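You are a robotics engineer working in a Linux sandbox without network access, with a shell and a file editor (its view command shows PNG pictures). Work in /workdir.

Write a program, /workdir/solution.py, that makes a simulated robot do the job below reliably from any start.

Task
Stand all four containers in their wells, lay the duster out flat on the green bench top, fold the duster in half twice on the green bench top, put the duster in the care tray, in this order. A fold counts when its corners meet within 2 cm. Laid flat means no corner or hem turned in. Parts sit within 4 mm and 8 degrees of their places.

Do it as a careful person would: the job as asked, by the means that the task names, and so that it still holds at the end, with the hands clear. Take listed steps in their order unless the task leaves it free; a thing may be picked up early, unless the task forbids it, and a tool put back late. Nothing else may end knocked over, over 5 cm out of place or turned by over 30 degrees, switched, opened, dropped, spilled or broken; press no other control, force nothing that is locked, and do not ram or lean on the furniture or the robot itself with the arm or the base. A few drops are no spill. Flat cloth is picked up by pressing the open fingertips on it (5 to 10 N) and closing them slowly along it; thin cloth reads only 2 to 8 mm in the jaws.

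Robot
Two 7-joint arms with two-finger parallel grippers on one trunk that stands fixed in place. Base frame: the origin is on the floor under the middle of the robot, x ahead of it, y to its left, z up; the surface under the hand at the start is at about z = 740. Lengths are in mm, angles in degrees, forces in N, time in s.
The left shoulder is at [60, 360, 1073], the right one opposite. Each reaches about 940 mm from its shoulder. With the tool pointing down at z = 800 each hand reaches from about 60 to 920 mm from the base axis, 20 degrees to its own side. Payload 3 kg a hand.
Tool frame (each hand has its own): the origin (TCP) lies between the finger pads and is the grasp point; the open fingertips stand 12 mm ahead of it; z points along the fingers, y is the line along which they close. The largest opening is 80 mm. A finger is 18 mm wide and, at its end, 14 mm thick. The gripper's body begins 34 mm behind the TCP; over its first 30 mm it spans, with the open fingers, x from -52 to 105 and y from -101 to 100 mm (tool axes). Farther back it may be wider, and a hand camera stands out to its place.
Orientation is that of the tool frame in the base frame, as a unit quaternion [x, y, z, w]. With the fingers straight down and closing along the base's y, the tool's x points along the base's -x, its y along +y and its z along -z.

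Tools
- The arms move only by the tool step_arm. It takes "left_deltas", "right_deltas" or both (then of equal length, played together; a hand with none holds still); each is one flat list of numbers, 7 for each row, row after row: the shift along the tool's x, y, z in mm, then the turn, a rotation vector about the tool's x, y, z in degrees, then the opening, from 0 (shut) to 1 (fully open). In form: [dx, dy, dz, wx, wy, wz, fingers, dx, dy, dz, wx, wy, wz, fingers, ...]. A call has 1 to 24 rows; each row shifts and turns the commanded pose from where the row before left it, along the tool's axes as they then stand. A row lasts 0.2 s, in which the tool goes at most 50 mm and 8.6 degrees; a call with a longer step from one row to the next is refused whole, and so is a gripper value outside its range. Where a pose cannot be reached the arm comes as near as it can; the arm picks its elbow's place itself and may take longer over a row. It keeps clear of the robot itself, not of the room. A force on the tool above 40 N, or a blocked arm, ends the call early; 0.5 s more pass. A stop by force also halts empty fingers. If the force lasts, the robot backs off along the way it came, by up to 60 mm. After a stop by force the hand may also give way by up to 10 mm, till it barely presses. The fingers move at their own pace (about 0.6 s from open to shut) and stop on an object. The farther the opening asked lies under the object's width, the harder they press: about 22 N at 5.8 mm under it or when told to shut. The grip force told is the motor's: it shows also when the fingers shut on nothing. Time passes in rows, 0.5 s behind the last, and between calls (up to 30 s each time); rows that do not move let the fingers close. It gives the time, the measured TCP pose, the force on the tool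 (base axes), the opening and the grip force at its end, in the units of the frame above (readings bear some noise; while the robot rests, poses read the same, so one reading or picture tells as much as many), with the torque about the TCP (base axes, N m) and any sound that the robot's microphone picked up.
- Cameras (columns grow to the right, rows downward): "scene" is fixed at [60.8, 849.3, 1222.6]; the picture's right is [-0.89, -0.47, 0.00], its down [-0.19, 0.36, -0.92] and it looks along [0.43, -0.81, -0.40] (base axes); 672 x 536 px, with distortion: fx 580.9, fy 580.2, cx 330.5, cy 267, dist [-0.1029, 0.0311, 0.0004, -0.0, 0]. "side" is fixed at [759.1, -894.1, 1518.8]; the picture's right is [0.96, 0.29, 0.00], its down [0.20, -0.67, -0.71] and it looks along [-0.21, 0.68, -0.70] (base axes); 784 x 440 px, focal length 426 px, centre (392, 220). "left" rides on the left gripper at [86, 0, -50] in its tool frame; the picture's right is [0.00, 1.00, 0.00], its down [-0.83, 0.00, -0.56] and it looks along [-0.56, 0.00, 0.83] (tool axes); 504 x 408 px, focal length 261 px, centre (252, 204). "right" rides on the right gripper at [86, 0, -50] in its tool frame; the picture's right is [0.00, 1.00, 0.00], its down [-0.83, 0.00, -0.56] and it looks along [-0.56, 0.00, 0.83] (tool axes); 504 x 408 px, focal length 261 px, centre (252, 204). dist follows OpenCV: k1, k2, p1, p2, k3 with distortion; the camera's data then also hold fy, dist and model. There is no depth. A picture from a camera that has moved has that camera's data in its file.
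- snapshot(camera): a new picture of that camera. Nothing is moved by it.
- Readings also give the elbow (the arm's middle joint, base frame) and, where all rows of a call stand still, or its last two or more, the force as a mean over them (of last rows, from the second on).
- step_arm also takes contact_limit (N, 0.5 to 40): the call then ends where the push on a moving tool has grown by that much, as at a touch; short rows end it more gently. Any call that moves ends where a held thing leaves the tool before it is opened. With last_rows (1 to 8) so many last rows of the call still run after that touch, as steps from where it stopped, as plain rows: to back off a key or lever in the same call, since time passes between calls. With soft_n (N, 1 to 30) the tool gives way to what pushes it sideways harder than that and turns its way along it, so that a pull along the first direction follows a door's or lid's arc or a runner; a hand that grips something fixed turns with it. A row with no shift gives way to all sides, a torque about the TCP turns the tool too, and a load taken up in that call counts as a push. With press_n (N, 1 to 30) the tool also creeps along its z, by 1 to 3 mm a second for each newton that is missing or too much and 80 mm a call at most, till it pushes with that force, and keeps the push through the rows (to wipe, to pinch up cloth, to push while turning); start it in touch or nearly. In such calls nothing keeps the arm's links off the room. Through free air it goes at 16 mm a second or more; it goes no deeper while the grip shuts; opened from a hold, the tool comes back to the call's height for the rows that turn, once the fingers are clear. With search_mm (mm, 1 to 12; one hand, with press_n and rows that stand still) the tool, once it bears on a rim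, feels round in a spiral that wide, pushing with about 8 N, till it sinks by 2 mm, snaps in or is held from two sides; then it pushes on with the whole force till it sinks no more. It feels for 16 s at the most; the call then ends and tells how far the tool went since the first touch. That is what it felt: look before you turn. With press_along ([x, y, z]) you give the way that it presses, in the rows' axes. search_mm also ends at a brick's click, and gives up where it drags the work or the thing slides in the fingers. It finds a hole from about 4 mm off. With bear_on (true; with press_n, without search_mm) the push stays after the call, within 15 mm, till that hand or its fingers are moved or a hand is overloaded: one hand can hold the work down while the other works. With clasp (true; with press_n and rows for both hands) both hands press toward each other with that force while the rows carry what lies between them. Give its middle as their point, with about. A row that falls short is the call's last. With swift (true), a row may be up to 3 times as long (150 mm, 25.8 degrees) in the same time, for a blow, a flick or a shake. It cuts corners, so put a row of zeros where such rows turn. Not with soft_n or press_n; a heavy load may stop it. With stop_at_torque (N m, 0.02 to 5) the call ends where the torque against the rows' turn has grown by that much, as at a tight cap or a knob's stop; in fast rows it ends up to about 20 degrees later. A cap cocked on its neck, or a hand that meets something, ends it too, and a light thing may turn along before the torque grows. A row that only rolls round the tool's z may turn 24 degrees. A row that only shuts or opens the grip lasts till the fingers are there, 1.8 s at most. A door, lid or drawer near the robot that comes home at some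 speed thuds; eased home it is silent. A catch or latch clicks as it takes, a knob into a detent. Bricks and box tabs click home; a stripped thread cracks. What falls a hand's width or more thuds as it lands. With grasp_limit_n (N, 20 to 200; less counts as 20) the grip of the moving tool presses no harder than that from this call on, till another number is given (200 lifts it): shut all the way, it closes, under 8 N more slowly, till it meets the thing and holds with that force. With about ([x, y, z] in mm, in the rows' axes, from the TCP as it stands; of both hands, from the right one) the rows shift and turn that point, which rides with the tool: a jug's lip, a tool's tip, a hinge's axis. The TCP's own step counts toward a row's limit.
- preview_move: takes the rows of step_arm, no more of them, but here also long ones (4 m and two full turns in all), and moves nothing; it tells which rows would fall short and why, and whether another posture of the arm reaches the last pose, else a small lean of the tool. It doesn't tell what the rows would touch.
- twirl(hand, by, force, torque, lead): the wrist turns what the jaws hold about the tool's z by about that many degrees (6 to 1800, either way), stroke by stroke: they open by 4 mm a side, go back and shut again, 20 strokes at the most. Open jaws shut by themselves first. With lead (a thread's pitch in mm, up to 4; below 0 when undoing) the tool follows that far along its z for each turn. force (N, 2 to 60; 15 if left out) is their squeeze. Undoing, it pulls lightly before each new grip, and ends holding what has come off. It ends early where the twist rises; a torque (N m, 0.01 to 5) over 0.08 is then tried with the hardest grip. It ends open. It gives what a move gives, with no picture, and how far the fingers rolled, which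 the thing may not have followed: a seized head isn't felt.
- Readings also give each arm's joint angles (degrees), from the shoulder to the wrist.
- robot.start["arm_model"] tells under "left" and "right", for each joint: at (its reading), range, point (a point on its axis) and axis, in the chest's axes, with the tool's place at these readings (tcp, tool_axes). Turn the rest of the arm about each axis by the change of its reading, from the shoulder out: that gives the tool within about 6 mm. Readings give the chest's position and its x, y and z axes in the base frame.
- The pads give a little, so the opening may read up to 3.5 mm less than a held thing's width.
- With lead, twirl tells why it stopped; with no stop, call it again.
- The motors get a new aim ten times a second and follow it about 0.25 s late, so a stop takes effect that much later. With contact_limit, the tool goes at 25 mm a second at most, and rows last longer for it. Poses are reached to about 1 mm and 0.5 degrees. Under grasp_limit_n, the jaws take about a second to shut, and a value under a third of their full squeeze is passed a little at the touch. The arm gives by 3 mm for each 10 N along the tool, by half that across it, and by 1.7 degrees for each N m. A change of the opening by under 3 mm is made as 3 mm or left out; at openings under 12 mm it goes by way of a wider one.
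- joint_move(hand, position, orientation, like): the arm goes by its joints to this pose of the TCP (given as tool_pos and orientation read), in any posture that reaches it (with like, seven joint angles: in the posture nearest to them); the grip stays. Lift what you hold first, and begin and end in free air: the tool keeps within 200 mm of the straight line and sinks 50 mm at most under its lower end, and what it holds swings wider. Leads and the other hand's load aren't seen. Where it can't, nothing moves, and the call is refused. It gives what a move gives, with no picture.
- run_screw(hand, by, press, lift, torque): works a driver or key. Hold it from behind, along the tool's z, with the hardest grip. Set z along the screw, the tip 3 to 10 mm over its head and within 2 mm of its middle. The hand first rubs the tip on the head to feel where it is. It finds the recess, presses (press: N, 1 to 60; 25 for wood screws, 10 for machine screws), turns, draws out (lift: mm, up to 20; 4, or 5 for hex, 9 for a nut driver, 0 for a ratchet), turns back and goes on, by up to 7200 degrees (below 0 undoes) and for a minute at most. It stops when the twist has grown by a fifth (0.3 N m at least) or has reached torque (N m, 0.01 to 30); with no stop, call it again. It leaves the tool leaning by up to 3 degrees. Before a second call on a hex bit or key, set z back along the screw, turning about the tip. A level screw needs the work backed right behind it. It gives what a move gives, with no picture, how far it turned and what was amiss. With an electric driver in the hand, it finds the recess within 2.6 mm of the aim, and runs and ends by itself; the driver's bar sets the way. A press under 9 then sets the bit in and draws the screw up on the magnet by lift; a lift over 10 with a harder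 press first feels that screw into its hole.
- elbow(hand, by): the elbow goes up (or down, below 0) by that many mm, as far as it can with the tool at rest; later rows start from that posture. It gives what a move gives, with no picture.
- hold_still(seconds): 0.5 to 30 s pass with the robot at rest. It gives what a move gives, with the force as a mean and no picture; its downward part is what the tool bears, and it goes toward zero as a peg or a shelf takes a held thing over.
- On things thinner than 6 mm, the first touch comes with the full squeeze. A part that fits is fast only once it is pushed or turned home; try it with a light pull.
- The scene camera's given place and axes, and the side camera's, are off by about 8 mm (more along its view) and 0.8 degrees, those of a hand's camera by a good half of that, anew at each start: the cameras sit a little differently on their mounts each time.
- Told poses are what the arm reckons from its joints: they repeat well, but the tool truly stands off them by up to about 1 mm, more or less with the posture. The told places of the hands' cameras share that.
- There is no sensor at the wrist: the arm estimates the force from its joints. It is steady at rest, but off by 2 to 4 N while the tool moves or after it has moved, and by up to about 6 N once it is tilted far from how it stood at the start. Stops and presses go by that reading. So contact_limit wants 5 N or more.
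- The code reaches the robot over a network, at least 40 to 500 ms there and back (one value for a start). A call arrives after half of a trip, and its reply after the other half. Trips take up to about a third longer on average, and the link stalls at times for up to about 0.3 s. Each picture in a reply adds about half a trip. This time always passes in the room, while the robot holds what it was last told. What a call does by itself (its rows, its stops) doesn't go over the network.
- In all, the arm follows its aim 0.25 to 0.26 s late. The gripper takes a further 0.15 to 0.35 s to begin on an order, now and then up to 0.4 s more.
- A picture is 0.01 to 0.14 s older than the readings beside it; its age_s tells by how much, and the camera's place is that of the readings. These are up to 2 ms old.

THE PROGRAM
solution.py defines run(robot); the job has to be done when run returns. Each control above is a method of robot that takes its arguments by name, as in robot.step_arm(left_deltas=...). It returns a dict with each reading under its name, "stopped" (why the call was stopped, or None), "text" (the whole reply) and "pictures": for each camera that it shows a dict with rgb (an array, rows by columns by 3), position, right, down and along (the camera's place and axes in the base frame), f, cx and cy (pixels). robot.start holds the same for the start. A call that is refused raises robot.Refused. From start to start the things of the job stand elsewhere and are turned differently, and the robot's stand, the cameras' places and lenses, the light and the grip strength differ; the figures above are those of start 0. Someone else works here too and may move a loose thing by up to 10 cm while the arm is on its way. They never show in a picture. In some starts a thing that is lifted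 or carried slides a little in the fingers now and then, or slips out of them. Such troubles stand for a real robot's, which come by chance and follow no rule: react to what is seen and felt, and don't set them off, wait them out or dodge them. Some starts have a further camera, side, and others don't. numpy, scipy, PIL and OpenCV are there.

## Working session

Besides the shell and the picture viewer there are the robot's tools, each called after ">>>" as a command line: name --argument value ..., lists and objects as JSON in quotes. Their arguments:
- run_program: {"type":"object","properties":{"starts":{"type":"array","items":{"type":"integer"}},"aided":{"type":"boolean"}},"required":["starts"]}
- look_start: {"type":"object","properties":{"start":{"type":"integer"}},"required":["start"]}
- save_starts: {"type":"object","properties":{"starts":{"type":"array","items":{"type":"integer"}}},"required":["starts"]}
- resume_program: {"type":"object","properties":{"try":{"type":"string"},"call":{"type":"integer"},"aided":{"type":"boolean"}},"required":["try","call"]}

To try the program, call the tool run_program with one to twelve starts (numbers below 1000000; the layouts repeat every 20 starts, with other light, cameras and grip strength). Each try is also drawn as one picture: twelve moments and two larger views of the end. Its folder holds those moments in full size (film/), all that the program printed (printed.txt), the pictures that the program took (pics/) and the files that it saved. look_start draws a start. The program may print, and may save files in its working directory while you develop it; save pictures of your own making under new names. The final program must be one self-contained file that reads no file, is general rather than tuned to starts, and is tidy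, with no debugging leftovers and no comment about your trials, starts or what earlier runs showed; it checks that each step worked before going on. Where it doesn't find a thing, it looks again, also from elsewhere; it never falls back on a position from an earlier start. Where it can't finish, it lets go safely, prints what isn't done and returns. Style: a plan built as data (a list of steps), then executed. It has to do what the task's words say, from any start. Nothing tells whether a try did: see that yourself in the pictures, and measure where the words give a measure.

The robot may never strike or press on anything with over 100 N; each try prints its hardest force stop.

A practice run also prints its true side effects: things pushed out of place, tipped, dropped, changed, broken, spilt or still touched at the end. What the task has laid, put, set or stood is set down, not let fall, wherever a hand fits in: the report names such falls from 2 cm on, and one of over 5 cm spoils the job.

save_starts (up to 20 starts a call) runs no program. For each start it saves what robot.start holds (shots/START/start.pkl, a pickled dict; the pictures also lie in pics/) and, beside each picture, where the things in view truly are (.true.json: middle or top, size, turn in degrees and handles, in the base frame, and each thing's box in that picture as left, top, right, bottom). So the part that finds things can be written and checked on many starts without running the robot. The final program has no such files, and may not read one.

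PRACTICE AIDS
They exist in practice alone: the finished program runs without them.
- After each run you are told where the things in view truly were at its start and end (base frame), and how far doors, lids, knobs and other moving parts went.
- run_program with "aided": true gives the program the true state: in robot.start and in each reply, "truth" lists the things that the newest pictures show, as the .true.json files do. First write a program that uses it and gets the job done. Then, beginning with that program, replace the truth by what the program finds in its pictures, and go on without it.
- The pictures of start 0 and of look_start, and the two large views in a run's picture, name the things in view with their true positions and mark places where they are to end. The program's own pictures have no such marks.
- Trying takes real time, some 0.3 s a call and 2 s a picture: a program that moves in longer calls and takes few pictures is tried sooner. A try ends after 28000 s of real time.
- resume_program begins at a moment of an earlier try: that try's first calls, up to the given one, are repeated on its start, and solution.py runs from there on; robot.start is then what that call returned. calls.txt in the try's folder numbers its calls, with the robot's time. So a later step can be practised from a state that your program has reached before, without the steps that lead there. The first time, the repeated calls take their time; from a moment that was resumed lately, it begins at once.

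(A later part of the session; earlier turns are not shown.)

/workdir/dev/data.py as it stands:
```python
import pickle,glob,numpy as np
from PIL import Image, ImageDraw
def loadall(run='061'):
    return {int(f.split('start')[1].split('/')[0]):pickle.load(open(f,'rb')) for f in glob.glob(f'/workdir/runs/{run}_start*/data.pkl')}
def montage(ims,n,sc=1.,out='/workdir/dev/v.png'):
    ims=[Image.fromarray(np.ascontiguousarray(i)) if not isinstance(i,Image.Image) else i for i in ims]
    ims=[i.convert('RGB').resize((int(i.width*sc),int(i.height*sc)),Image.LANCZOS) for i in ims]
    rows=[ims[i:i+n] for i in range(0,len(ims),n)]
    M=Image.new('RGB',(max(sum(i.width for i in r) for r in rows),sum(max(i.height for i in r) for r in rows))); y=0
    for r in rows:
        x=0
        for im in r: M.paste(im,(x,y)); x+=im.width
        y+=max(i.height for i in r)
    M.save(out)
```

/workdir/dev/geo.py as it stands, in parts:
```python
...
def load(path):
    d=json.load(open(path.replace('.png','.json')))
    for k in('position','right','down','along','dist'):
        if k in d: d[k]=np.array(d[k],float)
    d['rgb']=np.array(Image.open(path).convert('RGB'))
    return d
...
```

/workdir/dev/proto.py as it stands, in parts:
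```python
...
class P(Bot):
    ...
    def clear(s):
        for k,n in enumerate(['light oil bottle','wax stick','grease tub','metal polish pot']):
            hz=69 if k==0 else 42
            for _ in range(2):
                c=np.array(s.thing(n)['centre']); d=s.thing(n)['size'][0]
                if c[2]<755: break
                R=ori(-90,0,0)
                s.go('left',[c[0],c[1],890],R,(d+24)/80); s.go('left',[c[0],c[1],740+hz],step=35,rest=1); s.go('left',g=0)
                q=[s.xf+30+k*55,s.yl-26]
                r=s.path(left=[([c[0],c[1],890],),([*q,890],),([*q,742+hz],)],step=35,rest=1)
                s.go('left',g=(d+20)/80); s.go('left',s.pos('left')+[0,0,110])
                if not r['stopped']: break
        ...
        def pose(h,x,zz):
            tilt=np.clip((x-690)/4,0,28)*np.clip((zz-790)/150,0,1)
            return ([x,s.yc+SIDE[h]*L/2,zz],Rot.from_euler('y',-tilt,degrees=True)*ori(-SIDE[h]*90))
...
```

View /workdir/dev/v.png

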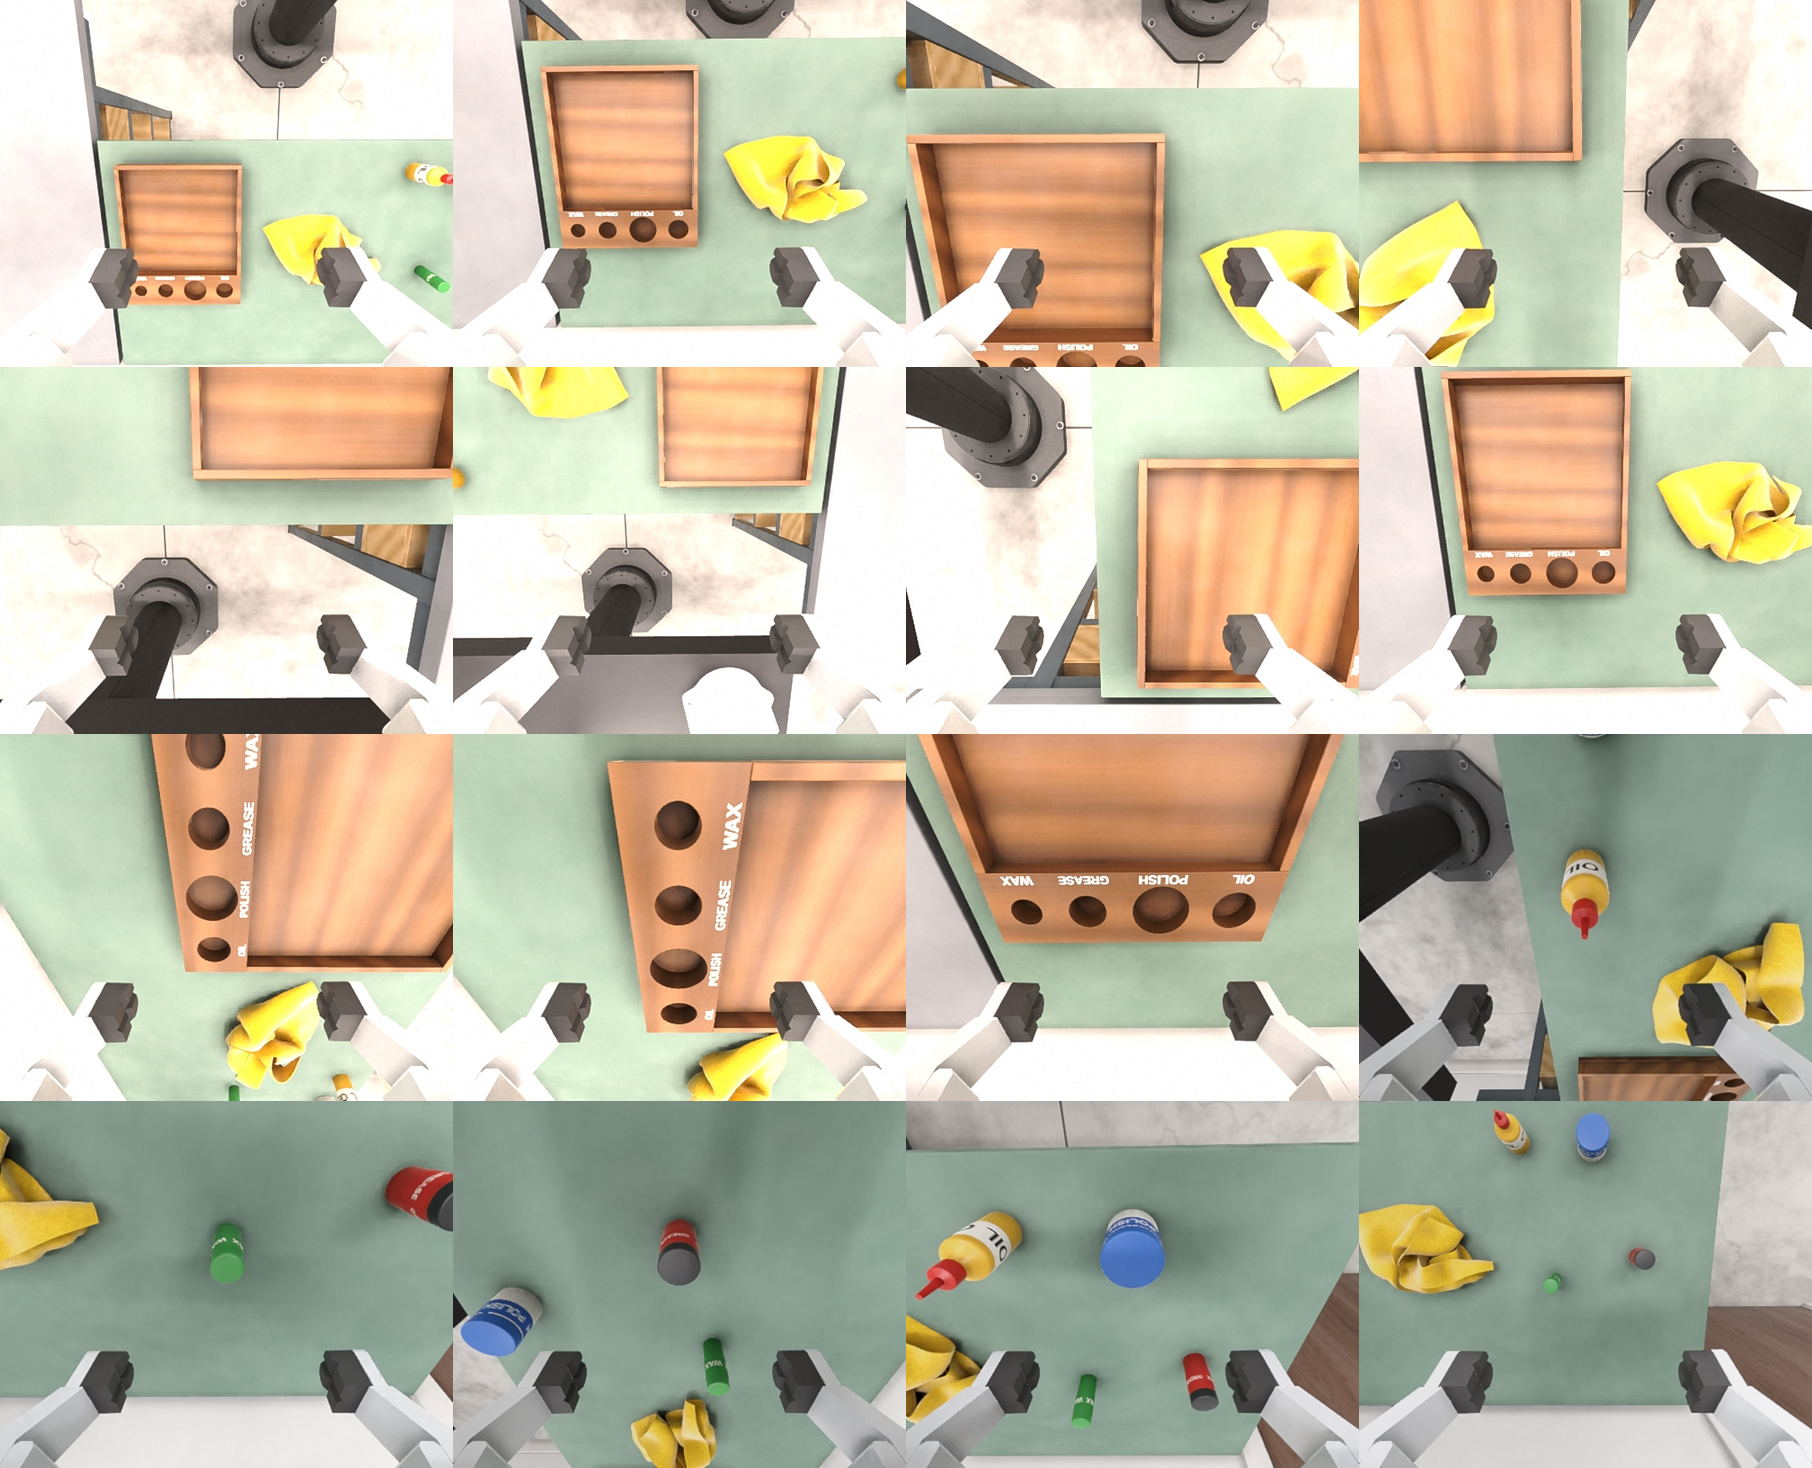

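```bash
cd /workdir/dev; python - <<'EOF'
from data import *
import cv2
np.set_printoptions(precision=2,suppress=True,linewidth=200)
D=loadall()
def chroma(rgb):
    f=np.log(cv2.GaussianBlur(rgb.astype(np.float32),(0,0),.8)+6); return np.dstack([f[...,0]-f[...,1],f[...,2]-f[...,1],f[...,1]])
ims=[]
for s,d in sorted(D.items()):
    for h in('left','right'):
        refs=[]; allc=[]; cols=[]
        for o in d['out']:
            if o['h']!=h: continue
            c=chroma(o['p']['rgb']).reshape(-1,3); sc=c[:,0]; m=(sc<np.percentile(sc,15)); ref=np.median(c[m],0)
            for _ in range(3): m=np.hypot(c[:,0]-ref[0],c[:,1]-ref[1])<.08; ref=np.median(c[m],0)
            refs.append(ref); allc.append(c-ref)
        refs=np.array(refs); print(s,h,np.median(refs,0),'min',refs.min(0),'max',refs.max(0))
        if (s,h) in[(8,'right'),(8,'left'),(6,'left'),(6,'right'),(2,'left'),(11,'left'),(13,'right'),(10,'left')]:
            c=np.concatenate(allc); H,_,_=np.histogram2d(c[:,1],c[:,0],bins=160,range=[[-2,1.2],[-1,2.2]]); H=np.log1p(H); im=cv2.resize(cv2.applyColorMap((H/H.max()*255).astype(np.uint8),cv2.COLORMAP_TURBO)[::-1,:,::-1],(480,480),interpolation=0).copy()
            for u in np.arange(-1,2.2,.5): cv2.line(im,(int((u+1)*150),0),(int((u+1)*150),480),(200,200,200) if u==0 else (110,110,110),1)
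            for v in np.arange(-2,1.2,.5): cv2.line(im,(0,int((1.2-v)*150)),(480,int((1.2-v)*150)),(200,200,200) if v==0 else (110,110,110),1)
            cv2.putText(im,f'{s} {h}',(5,20),0,.6,(255,255,255),1); ims.append(im)
montage(ims,4,.9)
EOF
```

```text
2 left [-0.18 -0.09  5.24] min [-0.21 -0.1   4.97] max [-0.17 -0.08  5.36]
2 right [-0.2  -0.06  5.29] min [-0.22 -0.07  5.1 ] max [-0.19 -0.06  5.32]
6 left [-0.21 -0.02  5.14] min [-0.22 -0.03  4.97] max [-0.21 -0.02  5.18]
6 right [-0.18 -0.06  5.26] min [-0.2  -0.06  5.12] max [-0.17 -0.05  5.32]
8 left [-0.14 -0.09  5.1 ] min [-0.15 -0.09  5.05] max [-0.13 -0.08  5.21]
8 right [-0.08 -0.13  5.41] min [-0.1  -0.14  5.3 ] max [-0.07 -0.12  5.52]
10 left [-0.2  -0.05  5.34] min [-0.22 -0.06  5.12] max [-0.19 -0.05  5.43]
10 right [-0.19 -0.07  5.32] min [-0.22 -0.08  5.13] max [-0.18 -0.07  5.41]
11 left [-0.13 -0.11  5.11] min [-0.14 -0.12  4.97] max [-0.12 -0.1   5.16]
11 right [-0.11 -0.1   5.03] min [-0.13 -0.11  4.92] max [-0.11 -0.1   5.12]
13 left [-0.13 -0.1   5.17] min [-0.15 -0.11  4.96] max [-0.12 -0.1   5.36]
13 right [-0.19 -0.05  5.24] min [-0.2  -0.06  5.  ] max [-0.17 -0.05  5.35]
18 left [-0.18 -0.06  5.33] min [-0.2  -0.08  5.07] max [-0.17 -0.06  5.4 ]
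18 right [-0.14 -0.08  5.33] min [-0.16 -0.09  5.14] max [-0.14 -0.07  5.48]
```

View /workdir/dev/v.png

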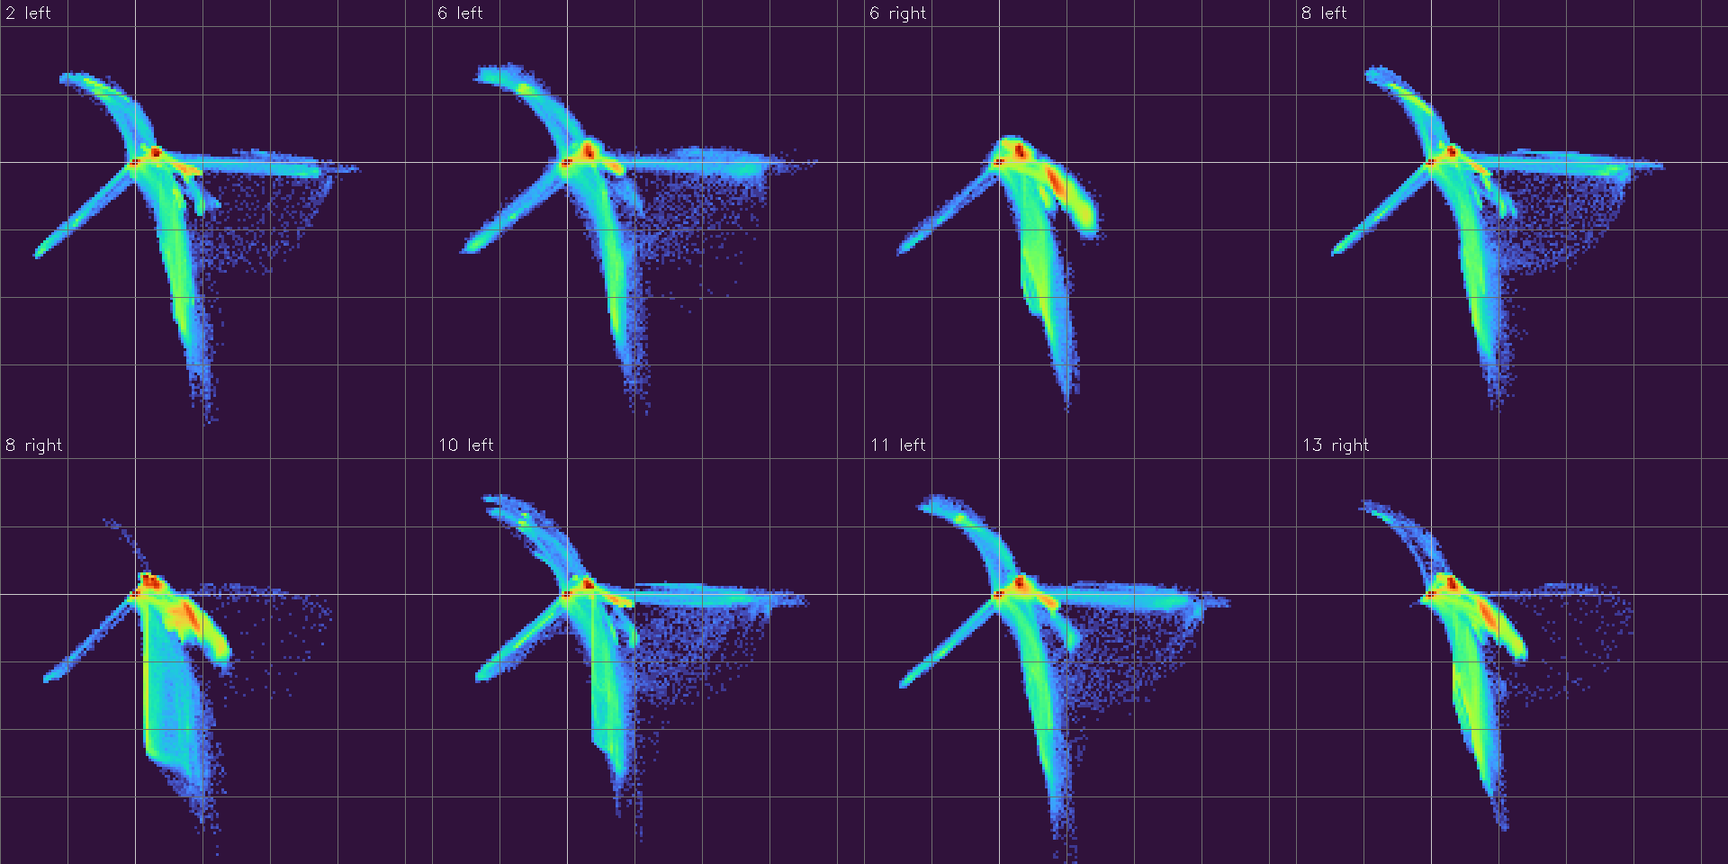

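```bash
mkdir -p /workdir/src; cd /workdir/src; cat > a_head.py <<'EOF'
"""Stand the containers in their wells, then flatten the duster, fold it twice and lay it in the tray.

Lengths are in mm and angles in degrees, in the base frame unless a name says otherwise.
"""
from dataclasses import dataclass, field
from typing import Callable

import cv2
import numpy as np
from scipy.ndimage import gaussian_filter1d, map_coordinates
from scipy.optimize import least_squares, minimize
from scipy.spatial.transform import Rotation

HANDS = ("left", "right")
SIDE = {"left": 1, "right": -1}
OTHER = {"left": "right", "right": "left"}
SHOULDER = {hand: np.array([60.0, 360.0 * SIDE[hand], 1073.0]) for hand in HANDS}
CAMERA_ON_TOOL = np.array([86.0, 0.0, -50.0])
FINGERTIP = 12.0
FULL_OPENING = 80.0

BENCH_Z = 740.0
CLOTH_SIDE = 316.0

# The tray in its own frame: x runs from the open bed to the block with the wells.
TRAY_HALF = np.array([150.0, 120.0])
TRAY_TOP = BENCH_Z + 28
TRAY_FLOOR = BENCH_Z + 8
TRAY_BED = np.array([-31.0, 0.0])
TRAY_BED_HALF = 110.0


@dataclass(frozen=True)
class Container:
    name: str
    parts: tuple        # (bottom height, top height, bottom radius, top radius, colour), from the foot up
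    colour: str         # the colour that gives it away
    grip_height: float
    well: tuple         # x, y and radius of its well in the tray's frame

    @property
    def radius(self):
        return max(part[2] for part in self.parts)

    @property
    def height(self):
        return self.parts[-1][1]


CONTAINERS = (
    Container("wax stick", ((0, 62, 12, 12, "green"),), "green", 42, (115, -90.3, 13.2)),
    Container("grease tub", ((0, 46, 15, 15, "red"), (46, 60, 15, 15, "grey")), "red", 42, (115, -37.6, 16.2)),
    Container("polish pot", ((0, 8, 23, 23, "grey"), (8, 53, 23, 23, "blue")), "blue", 38, (115, 24.5, 24.2)),
    Container("oil bottle", ((0, 16, 16.5, 16.5, "yellow"), (16, 48, 16.5, 16.5, "grey"), (48, 62, 16.5, 16.5, "yellow"),
                             (62, 72, 16.5, 8, "yellow"), (72, 84, 9, 9, "red"), (84, 100, 3, 2, "red")),
              "red", 56, (115, 86.9, 17.7)),
)


class Setback(Exception):
    """A step did not go as it should; the plan decides what to try next."""


# ---------------------------------------------------------------- geometry

def norm(v):
    return np.linalg.norm(v, axis=-1)


def unit(v):
    return v / np.maximum(norm(v), 1e-9)[..., None]


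def heading(v):
    return np.degrees(np.arctan2(v[1], v[0]))


def towards(angle):
    return np.array([np.cos(np.radians(angle)), np.sin(np.radians(angle))])


def across(v):
    return np.stack([-v[..., 1], v[..., 0]], -1)


def wrap(angle, middle=0.0, period=360.0):
    return (angle - middle + period / 2) % period - period / 2 + middle


def at(xy, z):
    xy = np.asarray(xy, float)[..., :2]
    return np.concatenate([xy, np.broadcast_to(np.asarray(z, float), xy.shape[:-1])[..., None]], -1)


def turn(axis, angle):
    return Rotation.from_euler(axis, angle, degrees=True)


def attitude(yaw=0.0, pitch=0.0):
    """Fingers down; at yaw 0 the camera is on the robot's side; pitch swings the fingers away from the camera."""
    return turn("z", yaw) * turn("y", 180 - pitch)


def fit_line(points):
    """A point on the line through most of the points, its direction, and which points lie on it."""
    ends = np.random.default_rng(0).integers(len(points), size=(60, 2))
    ends = ends[ends[:, 0] != ends[:, 1]]
    normals = across(unit(points[ends[:, 0]] - points[ends[:, 1]]))
    near = abs(np.einsum("kpi,ki->kp", points[None] - points[ends[:, :1]], normals)) < 1.5
    on_line = near[near.sum(1).argmax()]
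    middle = points[on_line].mean(0)
    return middle, np.linalg.svd(points[on_line] - middle, full_matrices=False)[2][0], on_line

EOF
cat > b_view.py <<'EOF'

# ---------------------------------------------------------------- pictures

class View:
    """A hand camera's picture, its pose corrected for how the camera sits on its mount, and its colours."""

    def __init__(self, picture, mount, bench_tint=None):
        self.rgb = np.asarray(picture["rgb"], np.float32)
        self.focal = picture["f"]
        self.centre = np.array([picture["cx"], picture["cy"]])
        self.told_place = np.array(picture["position"], float)
        self.told_axes = np.array([picture["right"], picture["down"], picture["along"]], float).T
        self.seat(mount)
        self.sort_colours(bench_tint)

    def seat(self, mount):
        self.place = self.told_place + self.told_axes @ mount[:3]
        self.axes = self.told_axes @ Rotation.from_rotvec(mount[3:], degrees=True).as_matrix()

    def sort_colours(self, tint):
        """Colours are judged against the bench's own, which takes out exposure and cast."""
        logs = np.log(cv2.GaussianBlur(self.rgb, (0, 0), 0.8) + 6)
        chroma = logs[..., ::2] - logs[..., 1:2]
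        sample = chroma[::3, ::3].reshape(-1, 2)
        if tint is None:
            tint = np.median(sample[sample[:, 0] < np.percentile(sample[:, 0], 15)], 0)
        for _ in range(3):
            alike = norm(sample - tint) < 0.06
            if alike.mean() > 0.05:
                tint = np.median(sample[alike], 0)
        self.tint = tint
        u, v = np.moveaxis(chroma - tint, -1, 0)
        bench = np.hypot(u, v) < 0.07
        yellow = (v < -0.11) & (u > 0.02) & (u < 0.25 - 0.25 * v)
        red = (u > 0.5) & (v > -0.25 * u)
        self.masks = {
            "bench": bench, "yellow": yellow, "red": red,
            "wood": (u > 0.24) & (v < 0.03) & ~yellow & ~red,
            "blue": (v > 0.24) & (u < 0.12),
            "green": (u < -0.1) & (v < -0.06),
            "grey": (np.hypot(u - 0.13, v - 0.09) < 0.12) & ~bench,
        }

    def project(self, points):
        local = (np.asarray(points, float) - self.place) @ self.axes
        return self.centre + self.focal * local[..., :2] / np.maximum(local[..., 2:], 1e-3)

    def rays(self, pixels):
        return at((np.asarray(pixels, float) - self.centre) / self.focal, 1.0) @ self.axes.T

    def on_plane(self, pixels, z):
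        rays = self.rays(pixels)
        return (self.place + rays * (z - self.place[2]) / np.minimum(rays[..., 2:], -1e-3))[..., :2]

    def shows(self, pixels, margin=3):
        height, width = self.rgb.shape[:2]
        return (abs(pixels[..., 0] - width / 2) < width / 2 - margin) & (abs(pixels[..., 1] - height / 2) < height / 2 - margin)

    @staticmethod
    def sample(image, pixels):
        where = [pixels[..., 1] - 0.5, pixels[..., 0] - 0.5]
        if image.ndim == 2:
            return map_coordinates(image.astype(np.float32), where, order=1, mode="nearest")
        return np.stack([map_coordinates(image[..., k], where, order=1, mode="nearest") for k in range(3)], -1)

    def find_edges(self, pixels, outward, reach, inside=None, outside=None):
        """Slide each pixel along its normal to the strongest edge; gives the new pixels and the edges' strength.

        With masks given, only edges count that have those colours on their inner and outer side.
        """
        steps = np.arange(-reach - 3, reach + 3.01, 0.5)
        probes = pixels[:, None] + outward[:, None] * steps[:, None]
        slope = norm(gaussian_filter1d(self.sample(self.rgb, probes), 1.6, axis=1, order=1)) * 2
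        score = slope[:, 6:-6].copy()
        if inside is not None:
            score *= self.sample(inside, probes[:, :-12]) > 0.5
        if outside is not None:
            score *= self.sample(outside, probes[:, 12:]) > 0.5
        rows, best = np.arange(len(pixels)), score.argmax(1) + 6
        low, peak, high = (slope[rows, best + k] for k in (-1, 0, 1))
        shift = steps[best] + 0.25 * (low - high) / np.minimum(low - 2 * peak + high, -1e-6)
        found = pixels + outward * shift[:, None]
        valid = (peak >= np.maximum(low, high)) & self.shows(found)
        return found, score.max(1) * valid


def front_edge_pixels(view, edge_x, reach):
    """Two pixels far apart on the bench's front edge, sought near x = edge_x; None if too little of it shows."""
    line = at([[edge_x, y] for y in range(-800, 700, 4)], BENCH_Z)
    pixels = view.project(line)
    normals = across(unit(view.project(line + [0, 1, 0]) - pixels))
    normals *= np.sign(np.sum(normals * (view.project(line - [1, 0, 0]) - pixels), -1))[:, None]
    seen = view.shows(pixels)
    if seen.sum() < 20:
        return None
    found, strength = view.find_edges(pixels[seen], normals[seen], reach, view.masks["bench"], ~view.masks["bench"])
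    found = found[strength > 4]
    if len(found) < 20:
        return None
    middle, direction, on_line = fit_line(found)
    span = np.percentile((found[on_line] - middle) @ direction, [5, 95])
    return middle + np.outer(span, direction) if on_line.sum() >= 20 and np.ptp(span) > 90 else None


def fit_mounts(sightings, edge_x):
    """How each camera sits on its mount, from how all the views disagree about the one straight front edge."""
    def misfit(values):
        errors = []
        for hand, view, pixels in sightings:
            view.seat(values[2:].reshape(2, 6)[HANDS.index(hand)])
            x, y = view.on_plane(pixels, BENCH_Z).T
            errors.extend((x - values[0] - values[1] * y / 1000) / 0.7)
        return np.r_[errors, values[2:] / np.tile([4, 4, 4, 0.5, 0.5, 0.5], 2)]

    values = least_squares(misfit, np.r_[edge_x, np.zeros(13)], loss="soft_l1", f_scale=2).x
    return values[0], values[1] / 1000, dict(zip(HANDS, values[2:].reshape(2, 6)))

EOF
cd ../dev; cat > m.py <<'EOF'
import glob
exec(compile(''.join(open(f).read() for f in sorted(glob.glob('/workdir/src/[a-z]_*.py'))),'main','exec'))
from data import *
np.set_printoptions(precision=2,suppress=True,linewidth=200)
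def calib(d,use=None):
    xe=d['T']['care tray']['centre'][0]-195; S=[]
    for i,o in enumerate(d['out']):
        if o['tag']!='cal' or (use and (i-2)//2 not in use): continue
        v=View(o['p'],np.zeros(6)); px=front_edge_pixels(v,xe,14)
        if px is not None: S.append((o['h'],v,px))
    x,s,M=fit_mounts(S,xe); res=[]
    for h,v,px in S: v.seat(M[h]); p=v.on_plane(px,740); res+=list(p[:,0]-x-s*p[:,1])
    return x-xe,s,M,len(S),np.array(res)
EOF
python - <<'EOF'
from m import *
D=loadall()
for s,d in sorted(D.items()):
    x,sl,M,n,res=calib(d); print(s,n,'edge',round(x,2),round(sl*1000,2),M['left'],M['right'],'rms',res.std().round(2),abs(res).max().round(2))
    x,sl,M2,n,res=calib(d,[0,1,2,5,6]); print('   ',n,'edge',round(x,2),round(sl*1000,2),M2['left']-M['left'],M2['right']-M['right'])
EOF
```

```text
2 16 edge 0.63 -0.28 [-0.73 -1.57  0.83 -0.23 -0.9   0.06] [-1.24  0.85  1.05 -0.13  0.34  0.42] rms 0.25 0.62
    10 edge 0.17 -0.46 [-0.54  0.42 -1.12  0.08  0.06  0.02] [ 0.45  0.   -0.96  0.01 -0.05 -0.04]
6 16 edge 0.43 1.31 [-2.03 -2.03 -1.42 -0.31 -0.1  -0.33] [ 2.97  0.96  0.2  -0.06 -0.15 -0.05] rms 0.19 0.51
    10 edge 0.77 1.62 [ 0.31  0.32  1.01  0.05 -0.04 -0.  ] [-0.19  0.19  0.57  0.02  0.02  0.03]
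8 16 edge 0.28 1.02 [ 1.48  4.78 -0.71  0.18 -0.65  0.51] [-0.17  3.85 -4.09 -0.38  0.07  0.32] rms 0.19 0.5
    10 edge 0.38 -1.46 [-0.64 -0.53 -1.47 -0.09  0.11 -0.12] [-0.89  0.18  1.84  0.04  0.13 -0.1 ]
10 16 edge 0.68 5.04 [ 4.24 -3.92 -3.74  0.19  0.13  0.52] [ 0.15 -4.7   0.38 -0.2  -0.36  0.27] rms 0.41 1.19
    10 edge 1.15 4.91 [ 0.53  1.29  0.77  0.17 -0.05 -0.03] [-0.44  0.08  1.34  0.02  0.05 -0.  ]
11 16 edge -0.39 -2.6 [ 0.05 -2.29  2.4   0.1   0.39 -0.6 ] [-2.77  1.51 -4.65  0.19  0.17  0.05] rms 0.18 0.53
    10 edge -0.48 -3.22 [-0.13 -0.23 -0.46 -0.03  0.03 -0.  ] [-0.42 -0.16  0.13 -0.02  0.05 -0.01]
13 16 edge 0.57 -1.35 [-1.51 -0.85  2.75 -0.28 -0.05 -0.37] [ 0.95  0.01 -4.55  0.02  0.33  0.11] rms 0.23 0.53
    10 edge 0.19 -1.44 [-0.42 -0.26 -0.78 -0.03  0.05  0.02] [-0.11 -0.14 -0.81 -0.01  0.02  0.01]
18 16 edge 0.84 0.78 [ 3.06  0.22 -1.53 -0.82 -0.27  0.46] [-1.63 -0.76 -0.58  0.19  0.05 -0.24] rms 0.21 0.54
    10 edge 0.88 1.1 [-0.23  0.14  0.46  0.02  0.02  0.05] [-0.03 -0.05  0.07  0.01  0.01  0.03]
```

```bash
cd /workdir/dev; python - <<'EOF'
from m import *
D=loadall(); ims=[]
names={'light oil bottle':(16.5,100),'wax stick':(12,62),'grease tub':(15,60),'metal polish pot':(23,53)}
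cand={n:[] for n in names}
for s,d in sorted(D.items()):
    x,sl,M,n,res=calib(d)
    for o in d['out']:
        if o['h']!='left': continue
        v=View(o['p'],M['left'])
        for n,(r,H) in names.items():
            c=np.array(d['T'][n]['centre'][:2]); a,b=v.project([at(c,740),at(c,740+H)])
            if v.shows(a,25) and v.shows(b,25) and max(a[1],b[1])<265: cand[n].append((norm(a-b),s,v,c))
for n,(r,H) in names.items():
    for L,s,v,c in sorted(cand[n],key=lambda t:-t[0])[:2]:
        # side elevation through the axis, and the unwrapped near side
        t=unit((v.place[:2]-c)); w=across(t); S,Z=np.meshgrid(np.arange(-30,30,.2),np.arange(110,-10,-.2))
        dep=np.sqrt(np.maximum(r*r-S*S,0))
        ims.append(v.sample(v.rgb,v.project(at(c+S[...,None]*w+dep[...,None]*t,740+Z))).astype(np.uint8).copy())
        if n[0]=='l': ims.append(v.sample(v.rgb,v.project(at(c+S[...,None]*w,740+Z))).astype(np.uint8).copy())
for im in ims:
    for z in range(0,101,10): cv2.line(im,(0,(110-z)*5),(40,(110-z)*5),(255,255,255),1); cv2.putText(im,str(z),(2,(110-z)*5-2),0,.4,(255,255,255),1); cv2.line(im,(145,(110-z)*5),(155,(110-z)*5),(255,0,255),1)
    for s in range(-20,21,10): cv2.line(im,(150+s*5,580),(150+s*5,600),(255,255,255),1)
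montage([im[:,:270] for im in ims],10,.75)
EOF
```

```text
(no output)
```

View /workdir/dev/v.png

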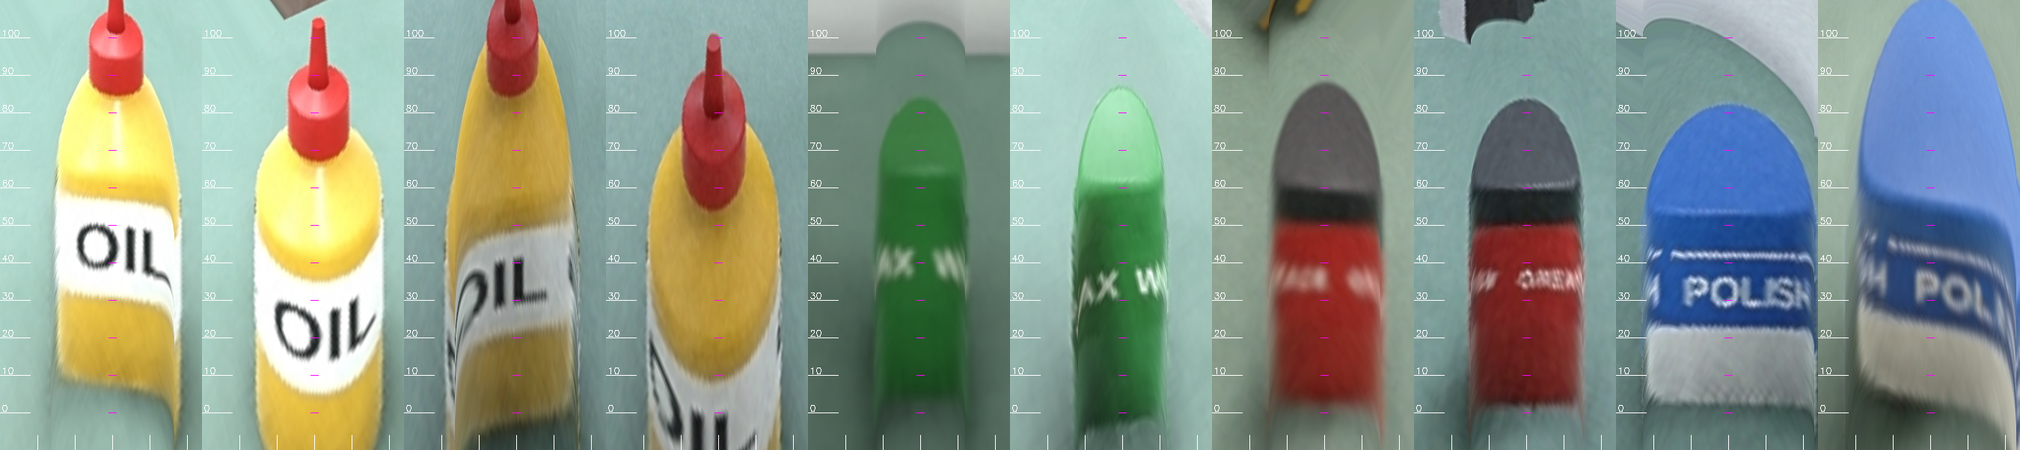

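```bash
cd /workdir/src; python - <<'EOF'
s=open('a_head.py').read()
i=s.index('CONTAINERS = ('); j=s.index('class Setback')
s=s[:i]+'''CONTAINERS = (
    Container("wax stick", ((0, 62, 12, 12, "green"),), "green", 42, (115, -90.3, 13.2)),
    Container("grease tub", ((0, 50, 15, 15, "red"), (50, 60, 15, 15, "grey")), "red", 42, (115, -37.6, 16.2)),
    Container("polish pot", ((0, 21, 22.5, 22.5, "grey"), (21, 53, 23, 23, "blue")), "blue", 38, (115, 24.5, 24.2)),
    Container("oil bottle", ((0, 23, 16.5, 16.5, "yellow"), (23, 50, 16.5, 16.5, "grey"), (50, 60, 16.5, 16.5, "yellow"),
                             (60, 72, 16.5, 8, "yellow"), (72, 85, 8.3, 8.3, "red"), (85, 100, 3, 2, "red")),
              "red", 68, (115, 86.9, 17.7)),
)


'''+s[j:]
open('a_head.py','w').write(s)
EOF
cat > c_things.py <<'EOF'

# ---------------------------------------------------------------- finding the tray and the containers

def snap_to_edges(view, outline, start, sigma, reaches=(6, 3, 2)):
    """Adjust a model's values until its outline(values) -> (points, outward points) lies on the picture's edges.

    Gives the values and the share of the outline that found an edge.
    """
    values = np.array(start, float)
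    for reach in reaches:
        points, outer = outline(values)
        pixels = view.project(points)
        normals = unit(view.project(outer) - pixels)
        found, strength = view.find_edges(pixels, normals, reach)
        used = view.shows(pixels) & (strength > 3)

        def misfit(trial):
            gaps = np.sum((view.project(outline(trial, values)[0]) - found) * normals, -1)[used]
            return np.r_[gaps / 0.5, (trial - start) / sigma]

        fit = least_squares(misfit, values, loss="cauchy", diff_step=1e-6, x_scale=sigma)
        values = fit.x
    return values, np.sum(abs(fit.fun[:used.sum()]) < 2) / max(view.shows(pixels).sum(), 1)


@dataclass
class Tray:
    middle: np.ndarray
    angle: float

    def spot(self, local):
        local = np.asarray(local, float)
        return self.middle + local[..., :1] * towards(self.angle) + local[..., 1:2] * towards(self.angle + 90)

    def local(self, xy):
        offset = np.asarray(xy, float)[..., :2] - self.middle
        return np.stack([offset @ towards(self.angle), offset @ towards(self.angle + 90)], -1)

    def distance(self, xy):
        return norm(np.maximum(abs(self.local(xy)) - TRAY_HALF, 0))


def rough_tray(view, area, angles):
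    """The best match of the tray's shape with the wood seen inside area = (x0, y0, x1, y1)."""
    pitch = 3.0
    xs, ys = np.arange(area[0], area[2], pitch), np.arange(area[1], area[3], pitch)
    pixels = view.project(at(np.stack(np.meshgrid(xs, ys, indexing="ij"), -1), TRAY_TOP - 6))
    wood, bench = (view.sample(view.masks[name], pixels) * view.shows(pixels) for name in ("wood", "bench"))
    offsets = np.stack(np.meshgrid(*[np.arange(-70, 71) * pitch] * 2, indexing="ij"), -1)
    best = (-np.inf, None)
    for angle in angles:
        gap = Tray(np.zeros(2), angle).distance(offsets)
        inner, band = (gap == 0).astype(np.float32), ((gap > 0) & (gap < 20)).astype(np.float32)
        score = cv2.filter2D(wood - bench, -1, inner - band, borderType=cv2.BORDER_CONSTANT) / (inner + band).sum()
        i, j = np.unravel_index(score.argmax(), score.shape)
        if score[i, j] > best[0]:
            best = (score[i, j], Tray(np.array([xs[i], ys[j]]), angle))
    return best[1] if best[0] > 0.3 else None


def fit_tray(view, guess, free_wells):
    """The tray's pose from its silhouette and the rims of its empty wells, and how much of those was seen."""
    eye = guess.local(view.place)
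    ring = np.stack([towards(a) for a in range(0, 360, 8)])
    local = [np.array(well[:2]) + well[2] * ring for well in free_wells]
    outward, heights = [ring] * len(local), [np.full(len(ring), TRAY_TOP)] * len(local)
    for normal in np.array([[1, 0], [-1, 0], [0, 1], [0, -1]]):
        side = (normal + np.outer(np.linspace(-0.9, 0.9, 25), across(normal))) * TRAY_HALF
        local.append(side)
        outward.append(np.tile(normal, (len(side), 1)))
        heights.append(np.full(len(side), BENCH_Z if (eye - side[0]) @ normal > 0 else TRAY_TOP))
    local, outward, heights = map(np.concatenate, (local, outward, heights))

    def outline(values, _=None):
        tray = Tray(values[:2], values[2])
        return at(tray.spot(local), heights), at(tray.spot(local + outward), heights)

    values, share = snap_to_edges(view, outline, np.r_[guess.middle, guess.angle], np.array([10, 10, 3.0]), (7, 4, 2, 2))
    return Tray(values[:2], values[2]), share


def rings(foot, axis, heights, radii, count=36):
    """Circles about a container's axis, and the outward direction at each of their points."""
    first = unit(np.cross(axis, [0.6, 0.64, 0.48]))
    angles = np.linspace(0, 2 * np.pi, count, endpoint=False)[:, None]
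    spokes = np.cos(angles) * first + np.sin(angles) * np.cross(axis, first)
    return foot + np.asarray(heights, float)[:, None, None] * axis + np.asarray(radii, float)[:, None, None] * spokes, spokes


def colour_match(view, container, foot, axis):
    """How well the picture's colours agree with the container in this pose: 1 at best, about 0 on bare bench."""
    parts = sorted(container.parts, key=lambda part: part[0] * np.sign((view.place - foot) @ axis))
    hulls = [view.project(rings(foot, axis, part[:2], part[2:4], 16)[0].reshape(-1, 3)) for part in parts]
    low, high = (np.clip(bound, 0, view.rgb.shape[1::-1]).astype(int)
                 for bound in (np.min(hulls, (0, 1)) - 5, np.max(hulls, (0, 1)) + 6))
    if (high - low).min() < 8:
        return 0.0
    drawing = np.zeros((high - low)[::-1], np.uint8)
    for number, hull in enumerate(hulls, 1):
        cv2.fillConvexPoly(drawing, cv2.convexHull(((hull - low - 0.5) * 8).astype(np.int32)), number, shift=3)
    window = np.s_[low[1]:high[1], low[0]:high[0]]
    hits = sum(view.masks[part[4]][window][drawing == number].sum() for number, part in enumerate(parts, 1))
    fringe = (cv2.dilate(drawing, np.ones((7, 7), np.uint8)) > 0) & (drawing == 0)
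    spill = view.masks[container.colour][window][fringe].sum()
    return (hits - spill) / max(cv2.contourArea(cv2.convexHull(np.concatenate(hulls).astype(np.float32))), (drawing > 0).sum(), 1)


def fit_container(view, container, pose, start, sigma):
    """Fit the values of pose(values) -> (foot, axis): by colours first, then by the silhouette of its round body."""
    start, sigma = np.array(start, float), np.array(sigma, float)
    simplex = np.vstack([start, start + np.diag(sigma / 2)])
    rough = minimize(lambda values: -colour_match(view, container, *pose(values)), start, method="Nelder-Mead",
                     options={"initial_simplex": simplex, "xatol": 0.5, "fatol": 0.01, "maxfev": 90})
    if -rough.fun < 0.4:
        return rough.x, -rough.fun
    top = max(part[1] for part in container.parts if part[3] > container.radius - 1)
    heights = np.linspace(0, top, 16)

    def outline(values, seen_at=None):
        foot, axis = pose(values if seen_at is None else seen_at)
        points, spokes = rings(foot, axis, heights, [container.radius] * len(heights), 72)
        facing = np.sum((view.place - points[0]) * spokes, -1) > 0
        keep = np.zeros(points.shape[:2], bool)
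        keep[:, facing != np.roll(facing, 1)] = True
        keep[0, facing] = True
        keep[-1, ~facing] = top == container.height
        points, spokes = rings(*pose(values), heights, [container.radius] * len(heights), 72)
        return points[keep], (points + spokes)[keep]

    values, _ = snap_to_edges(view, outline, rough.x, sigma, (3, 2))
    return values, -rough.fun


UP = np.array([0.0, 0.0, 1.0])


@dataclass
class Sighting:
    foot: np.ndarray
    axis: np.ndarray
    match: float

    @property
    def stands(self):
        return self.axis[2] > 0.9


def find_container(view, container, floor=BENCH_Z):
    """Where the container stands or lies on the bench in this picture, if it is there."""
    count, _, stats, middles = cv2.connectedComponentsWithStats(view.masks[container.colour].astype(np.uint8))
    blobs = [k for k in np.argsort(-stats[:, 4]) if k and stats[k, 4] >= 12][:4]
    marked = max((part for part in container.parts if part[4] == container.colour), key=lambda part: part[2])
    level = (marked[0] + marked[1]) / 2

    def standing(values):
        return at(values, floor), UP

    def lying(values):
        axis = at(towards(values[2]), 0)
        return at(values, floor + container.radius) - level * axis, axis

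    sightings = []
    for pixel in middles[blobs] + 0.5:
        values, match = fit_container(view, container, standing, view.on_plane(pixel, floor + level), [8, 8])
        sightings.append(Sighting(*standing(values), match))
        if match < 0.85:
            xy = view.on_plane(pixel, floor + container.radius)
            angle = max(range(0, 360, 20), key=lambda a: colour_match(view, container, *lying([*xy, a])))
            values, match = fit_container(view, container, lying, [*xy, angle], [8, 8, 20])
            sightings.append(Sighting(*lying(values), match - 0.08))
    best = max(sightings, key=lambda sighting: sighting.match, default=None)
    return best if best and best.match > 0.5 else None

EOF
cd ../dev; cat > t1.py <<'EOF'
from m import *
import time
D=loadall(); full={'wax stick':'wax stick','grease tub':'grease tub','polish pot':'metal polish pot','oil bottle':'light oil bottle'}
for s,d in sorted(D.items()):
    x,sl,M,n,res=calib(d); tr=np.array(d['T']['care tray']['centre'][:2]); print('start',s)
    for i,o in enumerate(d['out']):
        v=View(o['p'],M[o['h']])
        if o['h']=='right' and o['tag'] in('over','wells'):
            t0=time.time(); g=rough_tray(v,(tr[0]-195,-750,tr[0]+340,0),range(-12,13,4))
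            t,sh=fit_tray(v,g if g and o['tag']=='over' else Tray(tr+[3,-3],1),[c.well for c in CONTAINERS])
            print('  tray',o['tag'],g and (g.middle-tr,g.angle),'fine',t.spot([115,0])-tr-[115,0],round(t.angle,2),round(sh,2),round(time.time()-t0,2))
        if o['h']=='left' and o['tag'] not in('cal','survey'):
            t0=time.time(); out=[]
            for c in CONTAINERS:
                if o['tag'] not in('over',full[c.name]): continue
                r=find_container(v,c); out.append(f"{c.name[:3]} "+('none' if r is None else f"{(r.foot[:2]-d['T'][full[c.name]]['centre'][:2]).round(1)} {'' if r.stands else 'LYING'} {r.match:.2f}"))
            print('  ',o['tag'][:4],' | '.join(out),round(time.time()-t0,2),end='\n' if o['tag']=='over' or o['tag'][0]=='m' else '')
EOF
python t1.py
```

```text
start 2
   over wax [2.4 1.5]  0.90 | gre [0.7 1.9]  0.93 | pol [2.3 1.3]  0.95 | oil [1.8 0.5]  0.72 0.21
  tray over (array([ 3., -2.]), 0) fine [ 1.66 -0.82] -0.08 0.89 0.05
  tray wells (array([ 3., 10.]), 0) fine [ 1.56 -0.43] -0.05 0.96 0.05
  tray wells (array([ 3., 10.]), 0) fine [1.3  0.06] 0.12 0.86 0.06
  tray wells (array([6., 1.]), 0) fine [ 1.45 -0.24] 0.13 0.9 0.05
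   ligh oil [2. 1.]  0.89 0.03   wax  wax [ 2. -0.]  0.88 0.03   grea gre [ 1.3 -1. ]  0.94 0.06   meta pol [1.3 0.3]  0.94 0.02
start 6
   over wax none | gre [-0.7  1.4]  0.80 | pol [-0.8  1.4]  0.96 | oil [-0.5  0.9]  0.71 0.22
  tray over (array([ 0., -1.]), 0) fine [ 0.65 -1.03] -0.15 0.89 0.05
  tray wells (array([3., 8.]), 0) fine [ 1.25 -0.96] -0.12 0.89 0.05
  tray wells (array([3., 8.]), 0) fine [ 1.22 -0.84] -0.01 0.87 0.05
  tray wells (array([3., 2.]), 0) fine [ 0.25 -0.94] 0.05 0.95 0.05
   ligh oil [ 1.2 -0.3]  0.87 0.08   wax  wax [2.  1.8]  0.93 0.02   grea gre [ 0.6 -0.8]  0.91 0.05   meta pol [1.4 1.2]  0.97 0.02
start 8
   over wax [0.9 1.1]  0.97 | gre [1.4 2.1]  0.79 | pol [-0.9  1.7]  0.96 | oil [-0.1  1.5]  0.83 0.21
  tray over (array([3., 2.]), 0) fine [0.86 0.92] -0.15 0.91 0.05
  tray wells (array([3., 8.]), 0) fine [0.91 0.51] -0.16 0.9 0.05
  tray wells (array([ 3., 11.]), 0) fine [0.88 0.91] -0.04 0.84 0.06
  tray wells (array([6., 2.]), 0) fine [0.48 0.76] -0.08 0.94 0.05
   ligh oil [0.5 2. ]  0.89 0.06   wax  wax [0.2 0.9]  0.91 0.02   grea gre [0.8 0.8]  0.93 0.02   meta pol [0.2 1.4]  0.96 0.02
start 10
   over wax [3.2 1.2]  0.92 | gre [2.4 0.7]  0.83 | pol [3.3 1.6]  0.96 | oil [1.9 1. ]  0.74 0.24
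  tray over (array([ 0., -1.]), 0) fine [ 0.08 -1.46] -0.35 0.95 0.05
  tray wells (array([ 3., 11.]), 0) fine [ 0.79 -0.45] -0.27 0.94 0.06
  tray wells (array([ 3., 11.]), 0) fine [0.63 0.23] -0.22 0.85 0.06
  tray wells (array([ 6., -1.]), 0) fine [0.2  0.06] -0.24 0.87 0.07
   ligh oil [2.2 1.2]  0.90 0.08   wax  wax [2.2 1.2]  0.90 0.02   grea gre [2.3 1. ]  0.90 0.02   meta pol [3.1 2.3]  0.96 0.02
start 11
   over wax [-1.4 -0.8]  0.95 | gre [-1.1 -1.6]  0.81 | pol [-1.5 -0.3]  0.95 | oil [-1.5 -2. ]  0.72 0.21
  tray over (array([0., 1.]), 0) fine [-0.31  0.47] 0.3 0.71 0.05
  tray wells (array([0., 7.]), 0) fine [ 0.39 -0.32] 0.47 0.57 0.06
  tray wells (array([0., 7.]), 0) fine [-0.14 -0.74] 0.78 0.38 0.06
  tray wells (array([3., 1.]), 0) fine [-0.84 -1.69] -0.11 0.45 0.08
   ligh oil [-0.8 -1.5]  0.87 0.08   wax  wax [-0.1 -1.5]  0.92 0.03   grea gre [-0.6 -0.7]  0.90 0.03   meta pol [-1.  -0.9]  0.96 0.02
start 13
   over wax [ 4.5 -0.9]  0.93 | gre none | pol [ 2.8 -2.2]  0.96 | oil [ 4.3 -3.2]  0.87 0.1
  tray over (array([0., 3.]), 0) fine [0.61 1.18] 0.06 0.68 0.07
  tray wells (array([0., 6.]), 0) fine [ 0.52 -1.95] 0.31 0.61 0.06
  tray wells (array([0., 6.]), 0) fine [ 0.29 -1.63] 0.51 0.44 0.07
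  tray wells (array([6., 0.]), 0) fine [ 0.22 -1.1 ] 0.01 0.57 0.07
   ligh oil [-0.1  0.2]  0.89 0.04   wax  wax [ 0.8 -0.8]  0.89 0.02   grea gre [ 0.9 -0.6]  0.95 0.12   meta pol [ 1.  -1.4]  0.93 0.02
start 18
   over wax none | gre [-0.4  2.6]  0.82 | pol [-0.8  2.7]  0.94 | oil none 0.14
  tray over (array([0., 5.]), 0) fine [0.27 0.38] -0.34 0.69 0.05
  tray wells (array([3., 8.]), 0) fine [ 1.69 -0.31] -0.01 0.86 0.05
  tray wells (array([3., 8.]), 0) fine [ 1.38 -0.35] -0.03 0.85 0.05
  tray wells (array([ 6., -1.]), 0) fine [1.08 0.15] -0.01 0.89 0.06
   ligh oil [ 0.7 -2.3]  0.86 0.03   wax  wax [ 0.5 -0.2]  0.88 0.02   grea gre [ 1.3 -2.1]  0.88 0.03   meta pol [1.6 0.3]  0.96 0.02
```

```bash
cd /workdir/dev; python - <<'EOF'
from m import *
import pickle
D=loadall(); ims=[]
def strip(v,tr):
    X,Y=np.meshgrid(np.arange(70,160,.5),np.arange(130,-130,-.5),indexing='ij')
    return v.sample(v.rgb,v.project(at(np.stack([X+tr[0],Y+tr[1]],-1),768))).astype(np.uint8).copy()
for s,d in sorted(D.items()):
    x,sl,M,n,res=calib(d); tr=np.array(d['T']['care tray']['centre'][:2]); im=strip(View(d['out'][22]['p'],M['right']),tr)
    for c in CONTAINERS: cv2.circle(im,(int((130-c.well[1])*16),int((c.well[0]-70)*16)),int(c.well[2]*16),(0,255,255),1,shift=3)
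    cv2.putText(im,str(s),(5,170),0,.6,(255,0,0),2); ims.append(im)
L=[(400,-230),(450,-380),(450,-280),(350,-230),(400,-230),(350,-280),(300,-230),(400,-230),(450,-230),(350,-280),(500,-230),(250,-280),(300,-280),(300,-330),(400,-230),(300,-230),(350,-280),(300,-230),(300,-380),(400,-380)]
for s in range(20):
    if s in D: continue
    p=pickle.load(open(f'../shots/{s}/start.pkl','rb'))['pictures']['right']; im=strip(View(p,np.zeros(6)),[L[s][0]+185,L[s][1]-120]); cv2.putText(im,str(s),(5,170),0,.6,(255,0,0),2); ims.append(im)
montage(ims,4,.8)
EOF
```

```text
(no output)
```

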